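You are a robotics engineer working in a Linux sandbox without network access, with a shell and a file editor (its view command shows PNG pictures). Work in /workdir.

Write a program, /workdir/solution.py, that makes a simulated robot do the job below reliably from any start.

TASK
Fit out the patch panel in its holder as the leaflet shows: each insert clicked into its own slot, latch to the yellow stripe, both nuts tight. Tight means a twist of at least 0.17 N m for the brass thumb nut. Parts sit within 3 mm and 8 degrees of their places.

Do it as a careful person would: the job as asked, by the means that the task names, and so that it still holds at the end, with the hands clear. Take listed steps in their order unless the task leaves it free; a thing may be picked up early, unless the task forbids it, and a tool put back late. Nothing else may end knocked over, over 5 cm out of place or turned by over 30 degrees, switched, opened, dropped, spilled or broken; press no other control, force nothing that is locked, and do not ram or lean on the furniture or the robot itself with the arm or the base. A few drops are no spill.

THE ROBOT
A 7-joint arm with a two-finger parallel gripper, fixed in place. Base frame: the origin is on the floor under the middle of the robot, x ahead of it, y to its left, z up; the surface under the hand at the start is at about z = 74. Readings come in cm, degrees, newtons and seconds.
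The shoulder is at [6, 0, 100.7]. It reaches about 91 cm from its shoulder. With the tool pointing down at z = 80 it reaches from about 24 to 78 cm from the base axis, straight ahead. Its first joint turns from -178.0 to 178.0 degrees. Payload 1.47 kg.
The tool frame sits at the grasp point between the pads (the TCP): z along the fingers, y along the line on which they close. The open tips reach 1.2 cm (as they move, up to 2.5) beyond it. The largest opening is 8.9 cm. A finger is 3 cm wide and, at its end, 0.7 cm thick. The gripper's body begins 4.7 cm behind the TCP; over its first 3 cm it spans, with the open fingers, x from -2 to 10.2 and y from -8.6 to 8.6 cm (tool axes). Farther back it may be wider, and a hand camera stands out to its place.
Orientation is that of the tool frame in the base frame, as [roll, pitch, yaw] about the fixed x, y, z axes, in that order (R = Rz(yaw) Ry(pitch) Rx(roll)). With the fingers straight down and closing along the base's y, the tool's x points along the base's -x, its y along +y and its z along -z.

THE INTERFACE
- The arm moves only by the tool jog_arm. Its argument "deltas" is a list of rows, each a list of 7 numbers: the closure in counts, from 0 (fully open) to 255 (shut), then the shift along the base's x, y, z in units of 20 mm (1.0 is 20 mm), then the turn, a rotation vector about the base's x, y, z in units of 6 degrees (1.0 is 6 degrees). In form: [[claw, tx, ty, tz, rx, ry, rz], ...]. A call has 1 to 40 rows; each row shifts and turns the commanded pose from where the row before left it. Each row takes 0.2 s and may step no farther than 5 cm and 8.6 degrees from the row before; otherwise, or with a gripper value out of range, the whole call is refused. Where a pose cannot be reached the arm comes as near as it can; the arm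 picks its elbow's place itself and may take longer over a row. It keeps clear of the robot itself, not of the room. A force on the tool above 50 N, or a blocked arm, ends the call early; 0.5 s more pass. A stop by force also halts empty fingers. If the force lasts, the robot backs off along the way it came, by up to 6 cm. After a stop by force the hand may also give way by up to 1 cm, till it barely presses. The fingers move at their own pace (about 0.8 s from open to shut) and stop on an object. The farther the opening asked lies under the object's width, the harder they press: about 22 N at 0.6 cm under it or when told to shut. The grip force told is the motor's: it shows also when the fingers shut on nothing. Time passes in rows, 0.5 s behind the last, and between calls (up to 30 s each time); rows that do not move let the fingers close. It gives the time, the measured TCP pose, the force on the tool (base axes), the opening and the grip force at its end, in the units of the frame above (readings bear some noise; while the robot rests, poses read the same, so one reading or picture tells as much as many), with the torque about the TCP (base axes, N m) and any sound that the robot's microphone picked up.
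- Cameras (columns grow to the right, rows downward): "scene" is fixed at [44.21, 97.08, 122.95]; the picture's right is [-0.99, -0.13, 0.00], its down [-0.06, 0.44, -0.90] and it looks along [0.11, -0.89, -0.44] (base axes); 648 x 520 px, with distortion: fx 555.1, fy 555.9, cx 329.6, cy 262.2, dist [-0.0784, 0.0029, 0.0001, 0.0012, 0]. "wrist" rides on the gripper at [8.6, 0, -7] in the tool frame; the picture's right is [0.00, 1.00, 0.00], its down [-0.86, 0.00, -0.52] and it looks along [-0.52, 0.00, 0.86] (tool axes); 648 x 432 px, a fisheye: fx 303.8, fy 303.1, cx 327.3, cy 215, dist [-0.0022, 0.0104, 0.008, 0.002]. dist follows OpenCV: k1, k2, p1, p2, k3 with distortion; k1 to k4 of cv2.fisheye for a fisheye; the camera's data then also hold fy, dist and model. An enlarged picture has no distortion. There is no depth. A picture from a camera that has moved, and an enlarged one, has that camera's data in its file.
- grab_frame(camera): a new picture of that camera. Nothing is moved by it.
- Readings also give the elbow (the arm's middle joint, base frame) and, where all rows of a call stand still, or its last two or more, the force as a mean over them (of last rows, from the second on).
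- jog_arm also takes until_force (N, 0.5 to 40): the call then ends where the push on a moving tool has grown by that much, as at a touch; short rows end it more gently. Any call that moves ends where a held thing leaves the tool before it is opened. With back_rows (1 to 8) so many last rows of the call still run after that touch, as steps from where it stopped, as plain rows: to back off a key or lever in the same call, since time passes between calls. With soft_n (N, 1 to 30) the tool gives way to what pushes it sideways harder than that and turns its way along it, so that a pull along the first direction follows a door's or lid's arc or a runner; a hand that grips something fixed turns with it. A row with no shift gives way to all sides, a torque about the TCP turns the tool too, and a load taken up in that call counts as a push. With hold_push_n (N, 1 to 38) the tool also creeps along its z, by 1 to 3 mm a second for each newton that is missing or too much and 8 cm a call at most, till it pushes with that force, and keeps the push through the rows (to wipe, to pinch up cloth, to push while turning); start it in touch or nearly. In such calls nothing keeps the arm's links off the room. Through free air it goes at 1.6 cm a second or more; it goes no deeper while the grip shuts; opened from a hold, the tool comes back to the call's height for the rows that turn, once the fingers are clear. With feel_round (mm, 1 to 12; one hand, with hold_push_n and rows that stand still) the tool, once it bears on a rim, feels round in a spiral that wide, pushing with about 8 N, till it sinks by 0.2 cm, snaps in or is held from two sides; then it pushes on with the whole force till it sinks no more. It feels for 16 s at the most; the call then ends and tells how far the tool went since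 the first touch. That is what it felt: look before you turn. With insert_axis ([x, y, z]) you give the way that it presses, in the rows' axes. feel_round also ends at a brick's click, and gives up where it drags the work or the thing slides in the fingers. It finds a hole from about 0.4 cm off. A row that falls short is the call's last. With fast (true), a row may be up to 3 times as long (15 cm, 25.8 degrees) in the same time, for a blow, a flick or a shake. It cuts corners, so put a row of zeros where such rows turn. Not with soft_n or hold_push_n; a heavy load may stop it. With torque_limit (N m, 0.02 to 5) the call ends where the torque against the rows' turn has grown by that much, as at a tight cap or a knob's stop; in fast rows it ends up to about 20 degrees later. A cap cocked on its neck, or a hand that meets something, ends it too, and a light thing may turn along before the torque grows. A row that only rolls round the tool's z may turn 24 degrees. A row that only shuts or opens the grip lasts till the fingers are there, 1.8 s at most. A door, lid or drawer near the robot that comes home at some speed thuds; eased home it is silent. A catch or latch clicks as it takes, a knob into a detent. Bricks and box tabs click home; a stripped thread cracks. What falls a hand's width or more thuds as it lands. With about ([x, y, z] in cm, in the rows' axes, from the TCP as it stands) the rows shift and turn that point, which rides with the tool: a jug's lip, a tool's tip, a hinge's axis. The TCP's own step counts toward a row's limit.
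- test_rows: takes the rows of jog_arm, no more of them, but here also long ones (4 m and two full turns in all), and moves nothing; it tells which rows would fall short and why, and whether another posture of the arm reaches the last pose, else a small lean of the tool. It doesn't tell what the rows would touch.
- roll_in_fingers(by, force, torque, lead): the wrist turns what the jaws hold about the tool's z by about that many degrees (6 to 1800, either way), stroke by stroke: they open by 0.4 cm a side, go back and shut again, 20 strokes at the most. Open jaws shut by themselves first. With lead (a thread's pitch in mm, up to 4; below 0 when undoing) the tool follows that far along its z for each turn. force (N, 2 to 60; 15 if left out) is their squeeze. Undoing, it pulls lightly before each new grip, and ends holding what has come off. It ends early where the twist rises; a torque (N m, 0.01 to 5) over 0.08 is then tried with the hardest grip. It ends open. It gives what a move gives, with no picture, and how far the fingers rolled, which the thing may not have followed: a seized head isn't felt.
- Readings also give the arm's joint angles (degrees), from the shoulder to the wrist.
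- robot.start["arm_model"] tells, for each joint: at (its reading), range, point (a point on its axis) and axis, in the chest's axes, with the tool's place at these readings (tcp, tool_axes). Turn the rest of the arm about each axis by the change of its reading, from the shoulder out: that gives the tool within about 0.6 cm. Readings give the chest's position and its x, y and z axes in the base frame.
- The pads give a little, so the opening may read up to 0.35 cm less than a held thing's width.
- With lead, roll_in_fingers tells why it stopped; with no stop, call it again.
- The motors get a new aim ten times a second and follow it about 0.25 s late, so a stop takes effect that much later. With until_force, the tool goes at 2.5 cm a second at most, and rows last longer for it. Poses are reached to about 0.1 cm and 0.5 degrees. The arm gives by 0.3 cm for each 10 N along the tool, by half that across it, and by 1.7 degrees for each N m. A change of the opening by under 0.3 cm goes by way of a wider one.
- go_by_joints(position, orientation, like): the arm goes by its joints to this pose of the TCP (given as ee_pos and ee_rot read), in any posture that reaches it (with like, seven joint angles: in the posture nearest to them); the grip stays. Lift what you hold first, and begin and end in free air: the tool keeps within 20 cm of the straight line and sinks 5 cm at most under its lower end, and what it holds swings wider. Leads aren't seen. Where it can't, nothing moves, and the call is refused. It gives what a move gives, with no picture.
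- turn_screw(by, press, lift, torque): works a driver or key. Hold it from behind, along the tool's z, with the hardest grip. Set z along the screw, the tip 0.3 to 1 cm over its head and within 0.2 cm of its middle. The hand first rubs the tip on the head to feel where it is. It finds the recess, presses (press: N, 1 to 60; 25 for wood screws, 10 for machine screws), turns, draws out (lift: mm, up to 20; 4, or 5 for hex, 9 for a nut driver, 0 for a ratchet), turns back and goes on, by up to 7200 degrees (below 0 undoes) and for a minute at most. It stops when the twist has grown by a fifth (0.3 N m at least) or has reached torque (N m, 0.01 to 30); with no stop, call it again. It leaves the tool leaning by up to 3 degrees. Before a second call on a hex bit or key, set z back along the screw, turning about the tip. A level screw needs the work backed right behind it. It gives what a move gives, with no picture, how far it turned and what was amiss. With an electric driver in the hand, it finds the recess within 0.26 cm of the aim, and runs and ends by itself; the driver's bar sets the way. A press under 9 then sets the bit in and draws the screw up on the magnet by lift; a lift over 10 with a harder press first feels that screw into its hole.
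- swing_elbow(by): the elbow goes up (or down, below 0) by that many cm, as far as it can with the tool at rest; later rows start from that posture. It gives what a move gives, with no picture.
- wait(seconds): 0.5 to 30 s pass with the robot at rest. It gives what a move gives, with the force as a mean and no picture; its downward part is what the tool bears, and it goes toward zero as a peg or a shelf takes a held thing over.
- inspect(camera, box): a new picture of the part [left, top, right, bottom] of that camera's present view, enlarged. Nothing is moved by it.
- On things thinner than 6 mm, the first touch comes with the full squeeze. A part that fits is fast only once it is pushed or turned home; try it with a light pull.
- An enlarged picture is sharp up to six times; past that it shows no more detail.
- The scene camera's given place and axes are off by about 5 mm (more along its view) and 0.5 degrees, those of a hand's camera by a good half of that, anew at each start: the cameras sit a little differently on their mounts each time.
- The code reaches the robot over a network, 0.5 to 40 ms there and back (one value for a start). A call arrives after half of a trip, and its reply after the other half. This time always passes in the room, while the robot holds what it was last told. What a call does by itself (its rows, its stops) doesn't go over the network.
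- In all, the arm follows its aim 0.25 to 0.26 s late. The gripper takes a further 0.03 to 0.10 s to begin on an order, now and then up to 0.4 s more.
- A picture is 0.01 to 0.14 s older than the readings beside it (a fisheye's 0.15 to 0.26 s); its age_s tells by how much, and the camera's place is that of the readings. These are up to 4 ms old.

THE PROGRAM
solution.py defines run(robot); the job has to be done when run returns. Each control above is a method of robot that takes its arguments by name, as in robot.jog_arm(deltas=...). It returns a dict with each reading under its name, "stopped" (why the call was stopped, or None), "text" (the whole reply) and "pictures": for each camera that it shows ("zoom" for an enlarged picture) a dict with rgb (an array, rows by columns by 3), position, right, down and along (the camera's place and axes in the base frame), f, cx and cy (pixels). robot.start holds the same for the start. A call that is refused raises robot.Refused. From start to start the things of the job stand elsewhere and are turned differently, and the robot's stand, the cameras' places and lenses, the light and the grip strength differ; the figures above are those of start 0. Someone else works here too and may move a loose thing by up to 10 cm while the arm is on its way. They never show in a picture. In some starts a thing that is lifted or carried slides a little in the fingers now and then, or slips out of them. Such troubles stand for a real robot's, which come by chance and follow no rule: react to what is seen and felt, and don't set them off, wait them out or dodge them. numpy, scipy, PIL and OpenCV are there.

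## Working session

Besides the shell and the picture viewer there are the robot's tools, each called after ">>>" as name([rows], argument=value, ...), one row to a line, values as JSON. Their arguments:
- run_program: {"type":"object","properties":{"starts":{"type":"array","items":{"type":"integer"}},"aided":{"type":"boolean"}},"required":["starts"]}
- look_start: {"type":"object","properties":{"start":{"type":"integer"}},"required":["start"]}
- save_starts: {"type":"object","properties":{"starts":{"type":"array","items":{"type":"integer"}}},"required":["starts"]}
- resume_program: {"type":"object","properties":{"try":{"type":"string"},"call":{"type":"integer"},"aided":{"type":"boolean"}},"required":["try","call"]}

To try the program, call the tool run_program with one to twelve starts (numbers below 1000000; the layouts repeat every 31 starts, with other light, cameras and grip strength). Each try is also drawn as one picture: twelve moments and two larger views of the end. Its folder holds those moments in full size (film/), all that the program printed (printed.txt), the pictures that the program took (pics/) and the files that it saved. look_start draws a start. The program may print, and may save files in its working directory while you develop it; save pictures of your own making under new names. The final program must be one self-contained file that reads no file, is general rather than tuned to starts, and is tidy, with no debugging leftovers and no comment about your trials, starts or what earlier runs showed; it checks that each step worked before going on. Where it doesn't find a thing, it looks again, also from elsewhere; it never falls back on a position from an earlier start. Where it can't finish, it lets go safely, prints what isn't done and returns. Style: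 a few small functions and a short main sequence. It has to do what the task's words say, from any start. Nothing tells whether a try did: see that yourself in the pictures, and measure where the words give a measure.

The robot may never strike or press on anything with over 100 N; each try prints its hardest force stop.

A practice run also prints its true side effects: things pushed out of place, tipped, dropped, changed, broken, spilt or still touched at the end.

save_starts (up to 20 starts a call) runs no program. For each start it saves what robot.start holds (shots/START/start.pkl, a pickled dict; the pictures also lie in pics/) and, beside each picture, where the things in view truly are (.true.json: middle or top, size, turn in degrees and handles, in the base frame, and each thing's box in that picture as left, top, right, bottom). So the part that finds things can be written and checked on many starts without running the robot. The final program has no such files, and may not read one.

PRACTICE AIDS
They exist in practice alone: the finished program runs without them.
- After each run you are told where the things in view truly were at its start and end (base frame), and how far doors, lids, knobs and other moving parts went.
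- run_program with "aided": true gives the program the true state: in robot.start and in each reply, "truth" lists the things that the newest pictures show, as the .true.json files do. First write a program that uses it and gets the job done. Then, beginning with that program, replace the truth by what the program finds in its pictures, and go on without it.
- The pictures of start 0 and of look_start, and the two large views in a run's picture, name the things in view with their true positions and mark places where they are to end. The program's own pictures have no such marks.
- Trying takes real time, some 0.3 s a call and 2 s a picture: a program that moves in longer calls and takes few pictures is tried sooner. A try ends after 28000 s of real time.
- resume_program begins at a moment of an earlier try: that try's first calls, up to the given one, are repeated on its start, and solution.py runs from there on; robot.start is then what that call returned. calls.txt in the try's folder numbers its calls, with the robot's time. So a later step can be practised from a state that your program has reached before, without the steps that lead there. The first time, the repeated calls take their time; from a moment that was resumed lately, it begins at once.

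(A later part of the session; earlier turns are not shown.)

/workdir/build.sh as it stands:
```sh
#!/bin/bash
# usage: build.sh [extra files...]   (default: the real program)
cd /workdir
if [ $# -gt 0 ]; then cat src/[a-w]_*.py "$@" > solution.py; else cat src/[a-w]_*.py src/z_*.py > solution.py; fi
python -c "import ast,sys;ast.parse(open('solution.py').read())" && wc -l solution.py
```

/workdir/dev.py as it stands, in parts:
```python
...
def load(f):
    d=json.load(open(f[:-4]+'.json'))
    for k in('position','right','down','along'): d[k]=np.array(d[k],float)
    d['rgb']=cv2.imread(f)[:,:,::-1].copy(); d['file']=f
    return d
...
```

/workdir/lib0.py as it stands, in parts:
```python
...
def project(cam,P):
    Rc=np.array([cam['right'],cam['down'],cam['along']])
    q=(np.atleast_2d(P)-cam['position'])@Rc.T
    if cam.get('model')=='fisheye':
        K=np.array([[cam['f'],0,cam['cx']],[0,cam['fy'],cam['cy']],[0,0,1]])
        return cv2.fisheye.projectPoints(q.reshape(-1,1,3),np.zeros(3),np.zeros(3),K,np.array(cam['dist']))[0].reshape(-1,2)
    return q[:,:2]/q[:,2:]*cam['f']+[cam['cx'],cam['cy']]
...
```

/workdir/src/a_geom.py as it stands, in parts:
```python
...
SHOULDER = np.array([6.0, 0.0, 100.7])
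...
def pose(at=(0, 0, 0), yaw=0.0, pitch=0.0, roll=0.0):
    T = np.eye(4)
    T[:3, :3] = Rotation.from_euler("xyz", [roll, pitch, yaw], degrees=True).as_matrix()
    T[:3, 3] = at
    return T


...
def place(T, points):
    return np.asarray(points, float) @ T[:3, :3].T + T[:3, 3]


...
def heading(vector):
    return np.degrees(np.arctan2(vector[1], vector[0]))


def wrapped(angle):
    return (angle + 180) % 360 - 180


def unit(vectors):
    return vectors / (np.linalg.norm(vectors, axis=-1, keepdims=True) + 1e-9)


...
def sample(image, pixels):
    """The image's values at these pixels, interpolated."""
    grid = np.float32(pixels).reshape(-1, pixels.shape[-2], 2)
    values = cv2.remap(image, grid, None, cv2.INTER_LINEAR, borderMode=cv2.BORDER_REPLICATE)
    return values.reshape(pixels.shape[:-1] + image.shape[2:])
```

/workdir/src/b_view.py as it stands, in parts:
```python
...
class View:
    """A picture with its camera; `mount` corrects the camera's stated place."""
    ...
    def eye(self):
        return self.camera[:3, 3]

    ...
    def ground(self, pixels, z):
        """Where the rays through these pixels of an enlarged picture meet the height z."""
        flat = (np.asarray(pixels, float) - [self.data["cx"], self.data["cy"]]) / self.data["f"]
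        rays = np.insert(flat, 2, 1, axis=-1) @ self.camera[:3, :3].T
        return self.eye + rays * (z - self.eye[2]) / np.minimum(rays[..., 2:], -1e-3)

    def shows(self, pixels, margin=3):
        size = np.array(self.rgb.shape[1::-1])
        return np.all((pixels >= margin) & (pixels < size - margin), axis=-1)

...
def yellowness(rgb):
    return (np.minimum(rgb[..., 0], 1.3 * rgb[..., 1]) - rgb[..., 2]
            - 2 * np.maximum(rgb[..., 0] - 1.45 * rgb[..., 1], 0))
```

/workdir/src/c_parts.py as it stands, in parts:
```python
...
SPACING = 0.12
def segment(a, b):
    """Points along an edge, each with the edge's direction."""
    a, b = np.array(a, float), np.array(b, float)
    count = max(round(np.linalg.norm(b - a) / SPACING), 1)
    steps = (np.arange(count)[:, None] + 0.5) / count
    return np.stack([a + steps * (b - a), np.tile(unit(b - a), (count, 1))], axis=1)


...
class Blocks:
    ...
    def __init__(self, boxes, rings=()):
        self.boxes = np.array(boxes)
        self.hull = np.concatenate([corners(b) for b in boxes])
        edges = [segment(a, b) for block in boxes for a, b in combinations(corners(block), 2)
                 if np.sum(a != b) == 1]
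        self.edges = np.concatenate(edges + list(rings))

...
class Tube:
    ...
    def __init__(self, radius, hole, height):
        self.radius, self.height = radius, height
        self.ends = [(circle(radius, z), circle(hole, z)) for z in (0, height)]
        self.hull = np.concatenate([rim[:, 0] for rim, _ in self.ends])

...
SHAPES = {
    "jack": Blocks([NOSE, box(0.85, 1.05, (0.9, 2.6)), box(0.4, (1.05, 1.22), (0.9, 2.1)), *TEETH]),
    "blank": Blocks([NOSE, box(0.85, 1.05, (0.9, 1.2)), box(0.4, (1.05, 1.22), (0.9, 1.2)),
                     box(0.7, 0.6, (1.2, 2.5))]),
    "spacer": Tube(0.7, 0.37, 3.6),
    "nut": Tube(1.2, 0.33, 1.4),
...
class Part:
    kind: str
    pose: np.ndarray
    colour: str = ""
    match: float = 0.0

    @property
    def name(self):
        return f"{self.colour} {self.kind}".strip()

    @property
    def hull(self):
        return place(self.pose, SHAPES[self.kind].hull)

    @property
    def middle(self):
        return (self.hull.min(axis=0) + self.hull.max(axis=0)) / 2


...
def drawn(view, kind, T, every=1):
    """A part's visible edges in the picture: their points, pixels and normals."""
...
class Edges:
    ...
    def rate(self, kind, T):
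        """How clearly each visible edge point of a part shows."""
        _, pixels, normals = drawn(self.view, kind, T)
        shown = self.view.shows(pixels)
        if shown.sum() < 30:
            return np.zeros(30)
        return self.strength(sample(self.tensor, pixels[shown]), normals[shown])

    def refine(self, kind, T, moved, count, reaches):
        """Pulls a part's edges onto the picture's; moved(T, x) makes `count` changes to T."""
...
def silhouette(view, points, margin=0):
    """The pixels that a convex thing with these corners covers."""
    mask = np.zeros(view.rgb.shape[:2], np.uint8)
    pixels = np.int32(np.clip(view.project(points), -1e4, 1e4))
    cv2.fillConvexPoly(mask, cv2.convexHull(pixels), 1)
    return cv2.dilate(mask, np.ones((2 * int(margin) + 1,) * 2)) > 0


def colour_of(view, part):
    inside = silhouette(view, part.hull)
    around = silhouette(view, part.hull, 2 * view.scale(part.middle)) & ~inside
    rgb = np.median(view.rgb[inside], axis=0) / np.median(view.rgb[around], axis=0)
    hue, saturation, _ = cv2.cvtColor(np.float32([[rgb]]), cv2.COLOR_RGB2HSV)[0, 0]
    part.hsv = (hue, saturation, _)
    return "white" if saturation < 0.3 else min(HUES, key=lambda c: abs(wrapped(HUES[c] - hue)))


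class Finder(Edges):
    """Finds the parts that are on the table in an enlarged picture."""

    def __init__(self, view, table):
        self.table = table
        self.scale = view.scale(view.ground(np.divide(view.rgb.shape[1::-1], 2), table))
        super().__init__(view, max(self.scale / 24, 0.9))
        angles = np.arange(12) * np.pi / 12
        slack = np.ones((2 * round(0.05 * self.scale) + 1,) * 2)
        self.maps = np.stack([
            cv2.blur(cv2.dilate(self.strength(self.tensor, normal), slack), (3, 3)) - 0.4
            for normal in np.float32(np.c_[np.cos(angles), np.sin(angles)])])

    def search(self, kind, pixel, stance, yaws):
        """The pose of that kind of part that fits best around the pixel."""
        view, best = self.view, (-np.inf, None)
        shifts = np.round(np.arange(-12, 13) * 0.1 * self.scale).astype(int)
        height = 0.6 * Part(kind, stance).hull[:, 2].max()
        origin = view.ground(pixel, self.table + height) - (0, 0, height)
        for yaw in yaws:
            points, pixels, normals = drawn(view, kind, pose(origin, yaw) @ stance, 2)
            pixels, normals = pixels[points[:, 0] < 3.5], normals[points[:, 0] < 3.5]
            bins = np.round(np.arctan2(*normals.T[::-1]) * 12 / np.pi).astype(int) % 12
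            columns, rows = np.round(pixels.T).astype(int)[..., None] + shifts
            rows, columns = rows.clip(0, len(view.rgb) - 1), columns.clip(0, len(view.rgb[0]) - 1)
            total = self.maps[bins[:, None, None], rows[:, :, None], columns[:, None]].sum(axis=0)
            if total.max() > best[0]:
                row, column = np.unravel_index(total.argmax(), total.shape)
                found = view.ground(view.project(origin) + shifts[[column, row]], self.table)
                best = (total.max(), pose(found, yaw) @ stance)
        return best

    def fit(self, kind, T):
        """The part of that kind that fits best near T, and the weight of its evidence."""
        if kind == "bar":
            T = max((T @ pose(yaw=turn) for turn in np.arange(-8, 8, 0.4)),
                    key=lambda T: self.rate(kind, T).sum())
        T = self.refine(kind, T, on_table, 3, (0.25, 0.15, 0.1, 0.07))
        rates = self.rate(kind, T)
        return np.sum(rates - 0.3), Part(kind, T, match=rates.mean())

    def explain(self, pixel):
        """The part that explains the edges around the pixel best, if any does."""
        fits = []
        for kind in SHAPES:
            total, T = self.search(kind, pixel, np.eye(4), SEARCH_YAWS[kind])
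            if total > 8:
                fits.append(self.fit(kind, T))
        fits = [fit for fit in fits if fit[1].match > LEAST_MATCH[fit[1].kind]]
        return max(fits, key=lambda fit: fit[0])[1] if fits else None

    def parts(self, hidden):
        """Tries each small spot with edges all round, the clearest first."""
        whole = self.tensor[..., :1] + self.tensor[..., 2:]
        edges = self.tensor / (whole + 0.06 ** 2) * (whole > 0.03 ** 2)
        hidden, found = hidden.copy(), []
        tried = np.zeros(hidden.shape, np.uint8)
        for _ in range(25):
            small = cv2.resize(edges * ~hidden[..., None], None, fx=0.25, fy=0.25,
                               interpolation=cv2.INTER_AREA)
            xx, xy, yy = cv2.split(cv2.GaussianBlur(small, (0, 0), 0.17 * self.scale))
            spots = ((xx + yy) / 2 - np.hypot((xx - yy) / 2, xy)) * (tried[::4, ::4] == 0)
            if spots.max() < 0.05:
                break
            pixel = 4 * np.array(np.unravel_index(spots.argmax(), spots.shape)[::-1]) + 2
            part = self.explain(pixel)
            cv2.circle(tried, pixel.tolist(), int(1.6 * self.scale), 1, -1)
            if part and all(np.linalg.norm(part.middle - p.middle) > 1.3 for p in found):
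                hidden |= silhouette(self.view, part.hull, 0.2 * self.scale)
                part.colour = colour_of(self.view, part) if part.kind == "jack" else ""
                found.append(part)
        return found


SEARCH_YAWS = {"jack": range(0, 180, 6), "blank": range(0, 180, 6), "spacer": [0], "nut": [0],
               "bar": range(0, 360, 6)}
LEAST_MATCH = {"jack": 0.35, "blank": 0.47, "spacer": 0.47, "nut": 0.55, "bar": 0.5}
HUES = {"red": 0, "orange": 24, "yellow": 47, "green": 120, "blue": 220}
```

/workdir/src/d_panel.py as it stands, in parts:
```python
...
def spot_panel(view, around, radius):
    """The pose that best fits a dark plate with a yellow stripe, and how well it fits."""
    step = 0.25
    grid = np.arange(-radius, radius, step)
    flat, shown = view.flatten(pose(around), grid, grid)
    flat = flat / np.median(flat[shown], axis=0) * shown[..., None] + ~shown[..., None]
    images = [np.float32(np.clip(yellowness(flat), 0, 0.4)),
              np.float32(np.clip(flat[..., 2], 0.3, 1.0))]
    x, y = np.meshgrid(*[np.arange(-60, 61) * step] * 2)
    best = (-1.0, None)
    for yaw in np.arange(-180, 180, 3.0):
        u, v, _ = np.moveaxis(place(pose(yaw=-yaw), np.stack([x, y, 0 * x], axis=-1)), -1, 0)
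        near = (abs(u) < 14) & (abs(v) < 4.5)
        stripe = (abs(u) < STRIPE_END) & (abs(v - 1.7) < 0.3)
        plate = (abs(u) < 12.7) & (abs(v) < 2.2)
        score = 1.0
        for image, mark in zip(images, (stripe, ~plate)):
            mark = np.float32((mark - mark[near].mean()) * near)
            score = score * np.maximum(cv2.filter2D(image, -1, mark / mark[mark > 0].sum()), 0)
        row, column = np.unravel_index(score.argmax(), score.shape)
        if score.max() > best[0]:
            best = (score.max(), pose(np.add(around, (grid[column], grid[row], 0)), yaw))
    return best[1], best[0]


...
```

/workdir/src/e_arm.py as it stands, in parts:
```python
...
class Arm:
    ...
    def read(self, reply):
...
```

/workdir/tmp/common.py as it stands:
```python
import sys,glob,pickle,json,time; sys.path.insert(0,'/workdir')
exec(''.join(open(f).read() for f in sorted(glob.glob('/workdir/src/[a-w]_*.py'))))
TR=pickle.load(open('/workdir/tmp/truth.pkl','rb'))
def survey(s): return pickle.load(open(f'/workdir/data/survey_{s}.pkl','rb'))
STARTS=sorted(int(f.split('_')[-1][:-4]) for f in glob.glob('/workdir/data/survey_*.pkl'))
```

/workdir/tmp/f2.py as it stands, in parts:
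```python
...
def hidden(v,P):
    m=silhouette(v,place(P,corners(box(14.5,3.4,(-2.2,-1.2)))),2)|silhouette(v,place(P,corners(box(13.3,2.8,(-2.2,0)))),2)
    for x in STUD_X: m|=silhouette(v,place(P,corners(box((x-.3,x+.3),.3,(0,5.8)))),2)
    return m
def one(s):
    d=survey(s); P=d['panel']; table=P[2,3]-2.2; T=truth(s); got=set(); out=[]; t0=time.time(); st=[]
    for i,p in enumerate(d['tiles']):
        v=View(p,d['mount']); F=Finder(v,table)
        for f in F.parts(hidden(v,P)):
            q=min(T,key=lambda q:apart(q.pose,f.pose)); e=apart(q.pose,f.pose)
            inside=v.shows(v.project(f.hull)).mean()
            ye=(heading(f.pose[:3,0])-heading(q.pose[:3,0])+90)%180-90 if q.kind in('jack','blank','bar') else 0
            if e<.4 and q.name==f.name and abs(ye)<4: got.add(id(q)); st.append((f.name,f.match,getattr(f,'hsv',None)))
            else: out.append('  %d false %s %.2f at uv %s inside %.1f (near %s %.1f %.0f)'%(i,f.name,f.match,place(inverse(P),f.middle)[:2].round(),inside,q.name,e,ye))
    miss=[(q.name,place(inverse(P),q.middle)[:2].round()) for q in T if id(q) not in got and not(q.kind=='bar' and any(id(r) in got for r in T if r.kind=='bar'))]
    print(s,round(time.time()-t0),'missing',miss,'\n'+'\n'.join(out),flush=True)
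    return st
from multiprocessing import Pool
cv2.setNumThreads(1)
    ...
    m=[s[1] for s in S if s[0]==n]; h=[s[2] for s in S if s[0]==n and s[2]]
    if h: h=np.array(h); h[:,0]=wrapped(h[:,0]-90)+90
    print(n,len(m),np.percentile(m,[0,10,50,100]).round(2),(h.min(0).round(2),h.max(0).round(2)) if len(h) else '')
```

View /workdir/tmp/s1.png

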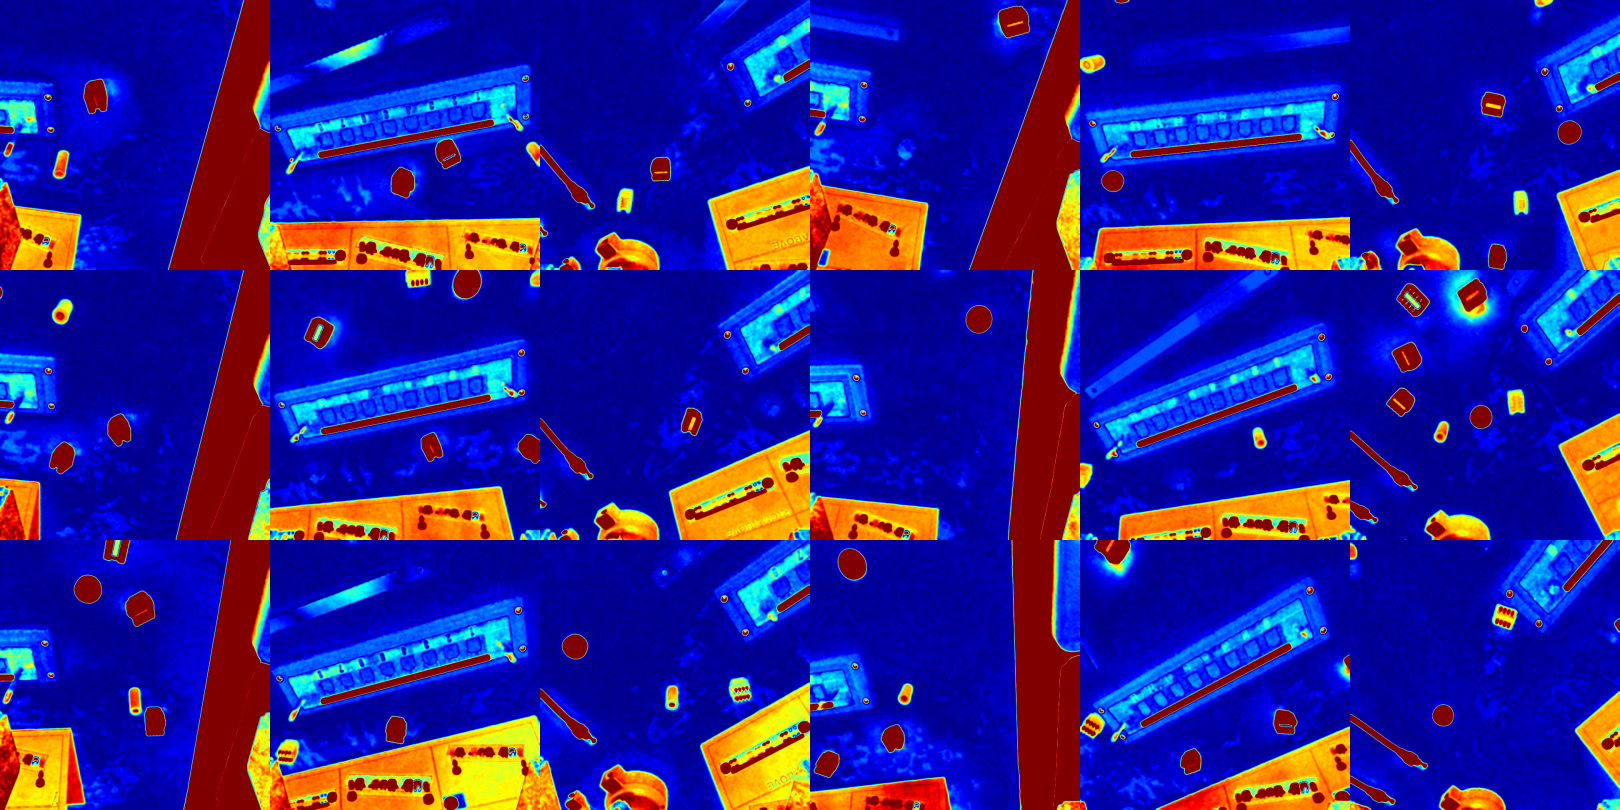

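```bash
cd /workdir && python - <<'E'
s=open('src/c_parts.py').read()
s=s.replace('''    """Points along an edge, each with the edge's direction."""
    a, b = np.array(a, float), np.array(b, float)
    count = max(round(np.linalg.norm(b - a) / SPACING), 1)''','''    """Points along an edge, each with the edge's direction; short edges get fewer."""
    a, b = np.array(a, float), np.array(b, float)
    length = np.linalg.norm(b - a)
    count = max(round(length * min(length, 1.1) / SPACING), 1)''')
a=s.index('def colour_of'); b=s.index('class Finder')
s=s[:a]+'''def tint(rgb):
    """Colour without brightness."""
    values = np.log(rgb + 12)
    return values - values.mean(axis=-1, keepdims=True)


def colour_name(tints):
    """The colour of the more colourful half of these tints, taken against the table's."""
    strengths = np.linalg.norm(tints, axis=-1)
    red, green, blue = np.median(tints[strengths >= np.median(strengths)], axis=0)
    hue, strength = heading((2 * red - green - blue, 3 ** 0.5 * (green - blue))), np.median(strengths)
    global LAST; LAST = (hue, strength, np.linalg.norm((red, green, blue)))
    if np.linalg.norm((red, green, blue)) < 0.17:
        return "white" if strength > 0.04 else "grey"
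    return min(HUES, key=lambda name: abs(wrapped(HUES[name] - hue)))


'''+s[b:]
s=s.replace('''    def __init__(self, view, table):
        self.table = table''','''    def __init__(self, view, table, table_tint):
        self.table = table''')
s=s.replace('''        angles = np.arange(12) * np.pi / 12
''','''        self.tints = tint(cv2.GaussianBlur(view.rgb, (0, 0), 2)) - table_tint
        odd = np.uint8(np.linalg.norm(self.tints, axis=-1) > 0.04)
        odd = cv2.morphologyEx(odd, cv2.MORPH_CLOSE, np.ones((5, 5)))
        core = cv2.distanceTransform(odd, cv2.DIST_L2, 5) > 2.5 * self.scale
        near = cv2.distanceTransform(np.uint8(~core), cv2.DIST_L2, 5) < 3.4 * self.scale
        self.clutter = cv2.dilate(odd * near, np.ones((9, 9))) > 0
        angles = np.arange(12) * np.pi / 12
''')
a=s.index('    def fit(self, kind, T):'); b=s.index('    def parts(self')
s=s[:a]+'''    def fit(self, kind, T):
        """The part of that kind that fits best near T."""
        if kind == "bar":
            T = max((T @ pose(yaw=turn) for turn in np.arange(-8, 8, 0.4)),
                    key=lambda T: self.rate(kind, T).sum())
        part = Part(kind, self.refine(kind, T, on_table, 3, (0.25, 0.15, 0.1, 0.07)))
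        rates = self.rate(kind, part.pose)
        part.match, part.weight = rates.mean(), np.sum(rates - 0.3)
        part.colour = colour_name(self.tints[silhouette(self.view, part.hull)])
        part.hsv = LAST
        return part

    def plausible(self, part):
        view = self.view
        if part.kind == "bar":
            pixels = view.project(place(part.pose, [(0, 0, 1), (0.75, 0, 1), (-0.7, 0, 1)]))
            hole, *rim = sample(view.rgb, pixels).sum(axis=-1)
            whole = view.shows(pixels).all() and hole < 0.75 * min(rim)
        else:
            whole = view.shows(view.project(part.hull), 0).all()
        return whole and part.colour in COLOURS[part.kind] and part.match > LEAST_MATCH[part.kind]

    def explain(self, pixel):
        """The part that explains the edges around the pixel best, if any does."""
        fits = []
        for kind in SHAPES:
            total, T = self.search(kind, pixel, np.eye(4), SEARCH_YAWS[kind])
            if total > 8 and self.view.shows(self.view.project(T[:3, 3])):
                fits.append(self.fit(kind, T))
        return max(filter(self.plausible, fits), key=lambda part: part.weight, default=None)

'''+s[b:]
s=s.replace("hidden, found = hidden.copy(), []","hidden, found = hidden | self.clutter, []")
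s=s.replace('''                part.colour = colour_of(self.view, part) if part.kind == "jack" else ""
''','')
s=s.replace('''    match: float = 0.0
''','''    match: float = 0.0
    weight: float = 0.0
''').replace('''        return f"{self.colour} {self.kind}".strip()''','''        return f"{self.colour} jack" if self.kind == "jack" else self.kind''')
s=s.replace('''HUES = {"red": 0, "orange": 24, "yellow": 47, "green": 120, "blue": 220}''','''HUES = {"red": 3, "orange": 32, "yellow": 50, "green": 110, "blue": 220}
COLOURS = {"jack": ["white", *HUES], "blank": ["grey"], "spacer": ["white"],
           "nut": ["yellow", "orange"], "bar": ["grey", "white"]}''')
open('src/c_parts.py','w').write(s)
s=open('tmp/f2.py').read()
s=s.replace("F=Finder(v,table)","F=Finder(v,table,t0t)").replace("    for i,p in enumerate(d['tiles']):","    t0t=np.median([tint(np.float32(p['rgb'][::8,::8])) for p in d['tiles']],axis=(0,1,2))\n    for i,p in enumerate(d['tiles']):")
s=s.replace("'\\n'+'\\n'.join(out)","len(out),''.join('\\n'+o for o in out[:4])").replace("(h.min(0).round(2),h.max(0).round(2))","(h.min(0).round(2).tolist(),h.max(0).round(2).tolist())").replace("h=np.array(h);","h=np.array(h,float);")
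open('tmp/f2.py','w').write(s)
E
OMP_NUM_THREADS=1 python tmp/f2.py
```

```text
2 30 missing [] 1 
  0 false white jack 0.36 at uv [-21.  20.] inside 1.0 (near blank 8.9 -49)
1 31 missing [] 2 
  0 false blue jack 0.47 at uv [-11.   8.] inside 1.0 (near blue jack 0.2 -16)
  0 false white jack 0.53 at uv [-23.  15.] inside 1.0 (near red jack 10.9 -18)
6 20 missing [] 1 
  1 false orange jack 0.35 at uv [-33. -19.] inside 1.0 (near spacer 16.6 0)
4 24 missing [] 2 
  0 false white jack 0.40 at uv [-16.  20.] inside 1.0 (near spacer 13.4 0)
  1 false red jack 0.44 at uv [-19.  -3.] inside 1.0 (near red jack 0.2 77)
8 27 missing [] 2 
  0 false blue jack 0.45 at uv [-6. 10.] inside 1.0 (near blue jack 0.1 -13)
  3 false white jack 0.36 at uv [16. -1.] inside 1.0 (near white jack 0.5 -1)
12 43 missing [('white jack', array([ -4., -11.]))] 2 
  0 false white jack 0.41 at uv [-11.  17.] inside 1.0 (near yellow jack 8.4 -64)
  2 false white jack 0.43 at uv [ -4. -11.] inside 1.0 (near white jack 0.1 5)
13 39 missing [] 0 
17 46 missing [('blue jack', array([30., 18.]))] 3 
  4 false blue jack 0.40 at uv [30. 18.] inside 1.0 (near blue jack 0.2 16)
  4 false white jack 0.46 at uv [17. 14.] inside 1.0 (near white jack 6.5 -67)
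  5 false green jack 0.37 at uv [21. -2.] inside 1.0 (near green jack 0.2 27)
23 40 missing [] 0 
25 38 missing [] 0 
26 37 missing [('green jack', array([12., -9.]))] 0 
27 45 missing [] 1 
  0 false white jack 0.38 at uv [-22.  18.] inside 1.0 (near blank 15.9 -19)
29 35 missing [] 0 
bar 40 [0.71 0.75 0.89 0.97] ([-74.72, 0.0, 0.0], [250.32, 0.05, 0.06])
blank 38 [0.49 0.53 0.63 0.7 ] ([-21.45, 0.01, 0.01], [25.08, 0.02, 0.02])
blue jack 16 [0.41 0.45 0.51 0.57] ([216.44, 0.19, 0.3], [222.04, 0.44, 0.54])
green jack 17 [0.42 0.46 0.53 0.63] ([101.22, 0.18, 0.27], [121.43, 0.32, 0.36])
nut 45 [0.67 0.71 0.76 0.88] ([47.48, 0.52, 0.59], [53.5, 0.92, 0.99])
orange jack 21 [0.45 0.46 0.52 0.66] ([26.83, 0.45, 0.63], [32.28, 0.84, 0.91])
red jack 19 [0.48 0.49 0.53 0.67] ([2.69, 0.38, 0.52], [8.1, 0.65, 0.76])
spacer 38 [0.58 0.61 0.72 0.86] ([37.52, 0.05, 0.06], [44.38, 0.08, 0.09])
white jack 15 [0.41 0.43 0.5  0.63] ([35.22, 0.05, 0.06], [41.01, 0.07, 0.1])
yellow jack 15 [0.42 0.44 0.49 0.51] ([49.87, 0.51, 0.69], [51.12, 0.77, 0.89])
```

```bash
cd /workdir
python - <<'E'
s=open('src/c_parts.py').read()
a=s.index('    def search(self'); b=s.index('    def fit(self, kind')
s=s[:a]+'''    def search(self, kind, pixel, stance, yaws):
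        """For each yaw, the place around the pixel where that kind of part fits best."""
        view, found = self.view, []
        shifts = np.round(np.arange(-12, 13) * 0.1 * self.scale).astype(int)
        height = 0.6 * Part(kind, stance).hull[:, 2].max()
        origin = view.ground(pixel, self.table + height) - (0, 0, height)
        for yaw in yaws:
            points, pixels, normals = drawn(view, kind, pose(origin, yaw) @ stance, 2)
            pixels, normals = pixels[points[:, 0] < 3.5], normals[points[:, 0] < 3.5]
            bins = np.round(np.arctan2(*normals.T[::-1]) * 12 / np.pi).astype(int) % 12
            columns, rows = np.round(pixels.T).astype(int)[..., None] + shifts
            rows, columns = rows.clip(0, len(view.rgb) - 1), columns.clip(0, len(view.rgb[0]) - 1)
            total = self.maps[bins[:, None, None], rows[:, :, None], columns[:, None]].sum(axis=0)
            row, column = np.unravel_index(total.argmax(), total.shape)
            at = view.ground(view.project(origin) + shifts[[column, row]], self.table)
            found.append((total.max(), pose(at, yaw) @ stance))
        return sorted(found, key=lambda fit: -fit[0])

'''+s[b:]
a=s.index('    def explain(self'); b=s.index('    def parts(self')
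s=s[:a]+'''    def explain(self, pixel):
        """The part that explains the edges around the pixel best, if any does."""
        fits = []
        for kind in SHAPES:
            found = self.search(kind, pixel, np.eye(4), SEARCH_YAWS[kind])
            for total, T in found[:6 if kind == "jack" else 1]:
                if total > 8 and self.view.shows(self.view.project(T[:3, 3])):
                    fits.append(self.fit(kind, T))
        return max(filter(self.plausible, fits), key=lambda part: part.weight, default=None)

'''+s[b:]
s=s.replace("    global LAST; LAST = (hue, strength, np.linalg.norm((red, green, blue)))\n","").replace("        part.hsv = LAST\n","")
s=s.replace("        odd = np.uint8(np.linalg.norm(self.tints, axis=-1) > 0.04)\n        odd = cv2.morphologyEx(odd, cv2.MORPH_CLOSE, np.ones((5, 5)))","        self.bare = np.linalg.norm(self.tints, axis=-1) < 0.04\n        odd = cv2.morphologyEx(np.uint8(~self.bare), cv2.MORPH_CLOSE, np.ones((5, 5)))")
s=s.replace('"jack": 0.35','"jack": 0.38')
open('src/c_parts.py','w').write(s)

s=open('src/d_panel.py').read()
s=s.replace('''    images = [np.float32(np.clip(yellowness(flat), 0, 0.4)),
              np.float32(np.clip(flat[..., 2], 0.3, 1.0))]''','''    yellow = np.float32(np.clip(yellowness(flat), 0, 0.4))
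    images = [cv2.morphologyEx(yellow, cv2.MORPH_TOPHAT, np.ones((7, 7))),
              np.float32(np.clip(flat[..., 2], 0.3, 1.0))]''')
open('src/d_panel.py','w').write(s)
E
cat > tmp/t1.py <<'E'
exec(open('tmp/common.py').read())
from multiprocessing import Pool
cv2.setNumThreads(1)
ref={int(l.split()[0]):np.array(l.split('[')[2].split(']')[0].split(),float) for l in open('tmp/panels.txt')}
def one(s):
    d=pickle.load(open(f'shots/{s}/start.pkl','rb')); v=View(d['pictures']['wrist'])
    under=np.array([*d['ee_pos'][:2],76.2]); t=time.time()
    P,q=spot_panel(v,under+15*unit((under-SHOULDER)*(1,1,0)),60)
    return '%d:%.1f/%.3f'%(s,np.linalg.norm(P[:2,3]-ref[s%31]),q)
print(*Pool(2).map(one,list(range(34))+[62,93]))
E
OMP_NUM_THREADS=1 python tmp/t1.py; OMP_NUM_THREADS=1 python tmp/f2.py | head -40
```

```text
0:0.2/0.129 1:0.2/0.133 2:0.1/0.116 3:0.1/0.096 4:0.1/0.068 5:0.0/0.112 6:0.3/0.131 7:0.1/0.099 8:0.1/0.075 9:0.2/0.132 10:3.6/0.108 11:0.2/0.129 12:0.1/0.078 13:0.1/0.137 14:0.1/0.131 15:0.0/0.116 16:0.1/0.121 17:0.1/0.116 18:0.1/0.090 19:55.0/0.017 20:5.1/0.062 21:0.1/0.084 22:0.1/0.134 23:1.8/0.082 24:0.2/0.040 25:0.4/0.107 26:0.1/0.086 27:0.1/0.139 28:0.2/0.136 29:0.1/0.092 30:1.0/0.088 31:1.0/0.125 32:0.5/0.059 33:3.2/0.109 62:0.7/0.104 93:1.4/0.115
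1 51 missing [] 1 
  0 false white jack 0.53 at uv [-23.  15.] inside 1.0 (near red jack 10.9 -18)
2 52 missing [('yellow jack', array([-25., -14.]))] 3 
  0 false white jack 0.44 at uv [-21.  20.] inside 1.0 (near blank 8.4 -42)
  1 false yellow jack 0.47 at uv [-25. -14.] inside 1.0 (near yellow jack 0.1 6)
  2 false orange jack 0.42 at uv [16. -8.] inside 0.9 (near orange jack 0.1 -6)
6 43 missing [] 0 
4 46 missing [] 1 
  0 false white jack 0.43 at uv [-17.  20.] inside 1.0 (near spacer 13.5 0)
8 46 missing [] 0 
12 65 missing [] 1 
  0 false white jack 0.45 at uv [-11.  17.] inside 1.0 (near yellow jack 8.6 34)
13 51 missing [] 0 
17 62 missing [] 2 
  0 false white jack 0.40 at uv [-23.  17.] inside 1.0 (near blank 11.7 39)
  4 false white jack 0.51 at uv [18. 15.] inside 1.0 (near white jack 6.2 26)
23 59 missing [] 0 
25 55 missing [] 0 
26 59 missing [('green jack', array([12., -9.]))] 0 
27 71 missing [] 1 
  0 false white jack 0.38 at uv [-22.  18.] inside 1.0 (near blank 15.9 -19)
29 50 missing [] 1 
  0 false white jack 0.42 at uv [-26.  17.] inside 1.0 (near blank 11.2 -2)
bar 40 [0.71 0.75 0.89 0.97] 
blank 38 [0.49 0.53 0.63 0.7 ] 
blue jack 19 [0.42 0.46 0.52 0.57] 
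green jack 18 [0.42 0.46 0.54 0.63] 
nut 45 [0.67 0.71 0.76 0.88] 
orange jack 21 [0.45 0.46 0.52 0.66] 
red jack 20 [0.48 0.49 0.53 0.67] 
spacer 38 [0.58 0.61 0.72 0.86] 
white jack 16 [0.41 0.44 0.5  0.65] 
yellow jack 14 [0.42 0.48 0.5  0.53] 
```

```bash
cd /workdir && ls && cat build.sh && cat src/a_geom.py src/b_view.py
```

```text
build.sh
data
dev.py
lib0.py
pics
runs
sheet.py
shots
solution.py
src
start0
tmp
#!/bin/bash
# usage: build.sh [extra files...]   (default: the real program)
cd /workdir
if [ $# -gt 0 ]; then cat src/[a-w]_*.py "$@" > solution.py; else cat src/[a-w]_*.py src/z_*.py > solution.py; fi
python -c "import ast,sys;ast.parse(open('solution.py').read())" && wc -l solution.py
"""Fits out the keystone patch panel as its leaflet shows.

The hand camera finds the panel and is calibrated on the panel's print. Parts are found by
fitting edge models to enlarged pictures. Each part is looked at again before it is gripped
and once more in the fingers, right over its place. Lengths are in cm, angles in degrees.
"""
from dataclasses import dataclass
from itertools import combinations, product

import cv2
import numpy as np
from scipy import ndimage
from scipy.optimize import least_squares
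from scipy.spatial.transform import Rotation

# The panel's frame lies in the middle of its top: x from slot 1 to slot 8, y to the stripe.
SLOT_X = 2.5 * np.arange(8) - 8.75
STUD_X = (-11.3, 11.3)
STUD_HEIGHT = 5.8
PANEL_HEIGHT = 2.2
STRIPE_END, STRIPE_NEAR, STRIPE_FAR = 10.0, 1.5, 1.9
# Each printed digit: its centroid from its slot's middle, and its area.
DIGITS = np.array([[0.034, -1.664, 0.19], [0.006, -1.676, 0.28], [0.006, -1.679, 0.26],
                   [0.021, -1.671, 0.27], [-0.002, -1.668, 0.29], [-0.008, -1.672, 0.32],
                   [-0.013, -1.607, 0.21], [-0.008, -1.661, 0.32]])
TABLE_ABOUT = 74.0

# The robot.
SHOULDER = np.array([6.0, 0.0, 100.7])
ARM_LENGTH, WRIST_OFFSET, TOOL_LENGTH = 63.9, 7.6, 24.7
TIP = 2.53
SHUT = 255


class Trouble(Exception):
    """A step did not work."""


# ---------------------------------------------------------------- poses

def pose(at=(0, 0, 0), yaw=0.0, pitch=0.0, roll=0.0):
    T = np.eye(4)
    T[:3, :3] = Rotation.from_euler("xyz", [roll, pitch, yaw], degrees=True).as_matrix()
    T[:3, 3] = at
    return T


def nudge(values):
    """The pose of a shift and a rotation vector."""
    T = pose(values[:3])
    T[:3, :3] = Rotation.from_rotvec(values[3:6], degrees=True).as_matrix()
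    return T


def inverse(T):
    return np.linalg.inv(T)


def place(T, points):
    return np.asarray(points, float) @ T[:3, :3].T + T[:3, 3]


def raised(T, by):
    return pose((0, 0, by)) @ T


def turn_of(T):
    return Rotation.from_matrix(T[:3, :3]).as_rotvec(degrees=True)


def heading(vector):
    return np.degrees(np.arctan2(vector[1], vector[0]))


def wrapped(angle):
    return (angle + 180) % 360 - 180


def unit(vectors):
    return vectors / (np.linalg.norm(vectors, axis=-1, keepdims=True) + 1e-9)


def apart(A, B):
    """How far two poses lie from each other, seen from above."""
    return np.linalg.norm(A[:2, 3] - B[:2, 3])


def sample(image, pixels):
    """The image's values at these pixels, interpolated."""
    grid = np.float32(pixels).reshape(-1, pixels.shape[-2], 2)
    values = cv2.remap(image, grid, None, cv2.INTER_LINEAR, borderMode=cv2.BORDER_REPLICATE)
    return values.reshape(pixels.shape[:-1] + image.shape[2:])


# ---------------------------------------------------------------- pictures

class View:
    """A picture with its camera; `mount` corrects the camera's stated place."""

    def __init__(self, picture, mount=np.eye(4)):
        self.data = picture
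        self.rgb = np.float32(picture["rgb"])
        self.stated = pose(picture["position"])
        axes = np.transpose([picture["right"], picture["down"], picture["along"]])
        self.stated[:3, :3] = Rotation.from_matrix(axes).as_matrix()
        self.camera = self.stated @ mount

    @property
    def eye(self):
        return self.camera[:3, 3]

    def project(self, points, camera=None):
        data = self.data
        local = place(inverse(self.camera if camera is None else camera), points)
        flat = local[..., :2] / np.maximum(local[..., 2:], 1e-3)
        if data.get("model") == "fisheye":
            radius = np.linalg.norm(flat, axis=-1, keepdims=True) + 1e-9
            angle = np.arctan(radius)
            flat *= angle * np.polyval([*data["dist"][::-1], 1], angle ** 2) / radius
        return flat * [data["f"], data.get("fy", data["f"])] + [data["cx"], data["cy"]]

    def ground(self, pixels, z):
        """Where the rays through these pixels of an enlarged picture meet the height z."""
        flat = (np.asarray(pixels, float) - [self.data["cx"], self.data["cy"]]) / self.data["f"]
        rays = np.insert(flat, 2, 1, axis=-1) @ self.camera[:3, :3].T
        return self.eye + rays * (z - self.eye[2]) / np.minimum(rays[..., 2:], -1e-3)

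    def shows(self, pixels, margin=3):
        size = np.array(self.rgb.shape[1::-1])
        return np.all((pixels >= margin) & (pixels < size - margin), axis=-1)

    def scale(self, point):
        """Pixels to the cm at that point."""
        return self.data["f"] / place(inverse(self.camera), point)[2]

    def flatten(self, frame, xs, ys):
        """The picture as it lies on a grid in that frame's plane, and where it is shown."""
        points = np.stack([*np.meshgrid(xs, ys), np.zeros((len(ys), len(xs)))], axis=-1)
        pixels = self.project(place(frame, points))
        return sample(self.rgb, pixels), self.shows(pixels)


def yellowness(rgb):
    return (np.minimum(rgb[..., 0], 1.3 * rgb[..., 1]) - rgb[..., 2]
            - 2 * np.maximum(rgb[..., 0] - 1.45 * rgb[..., 1], 0))
```

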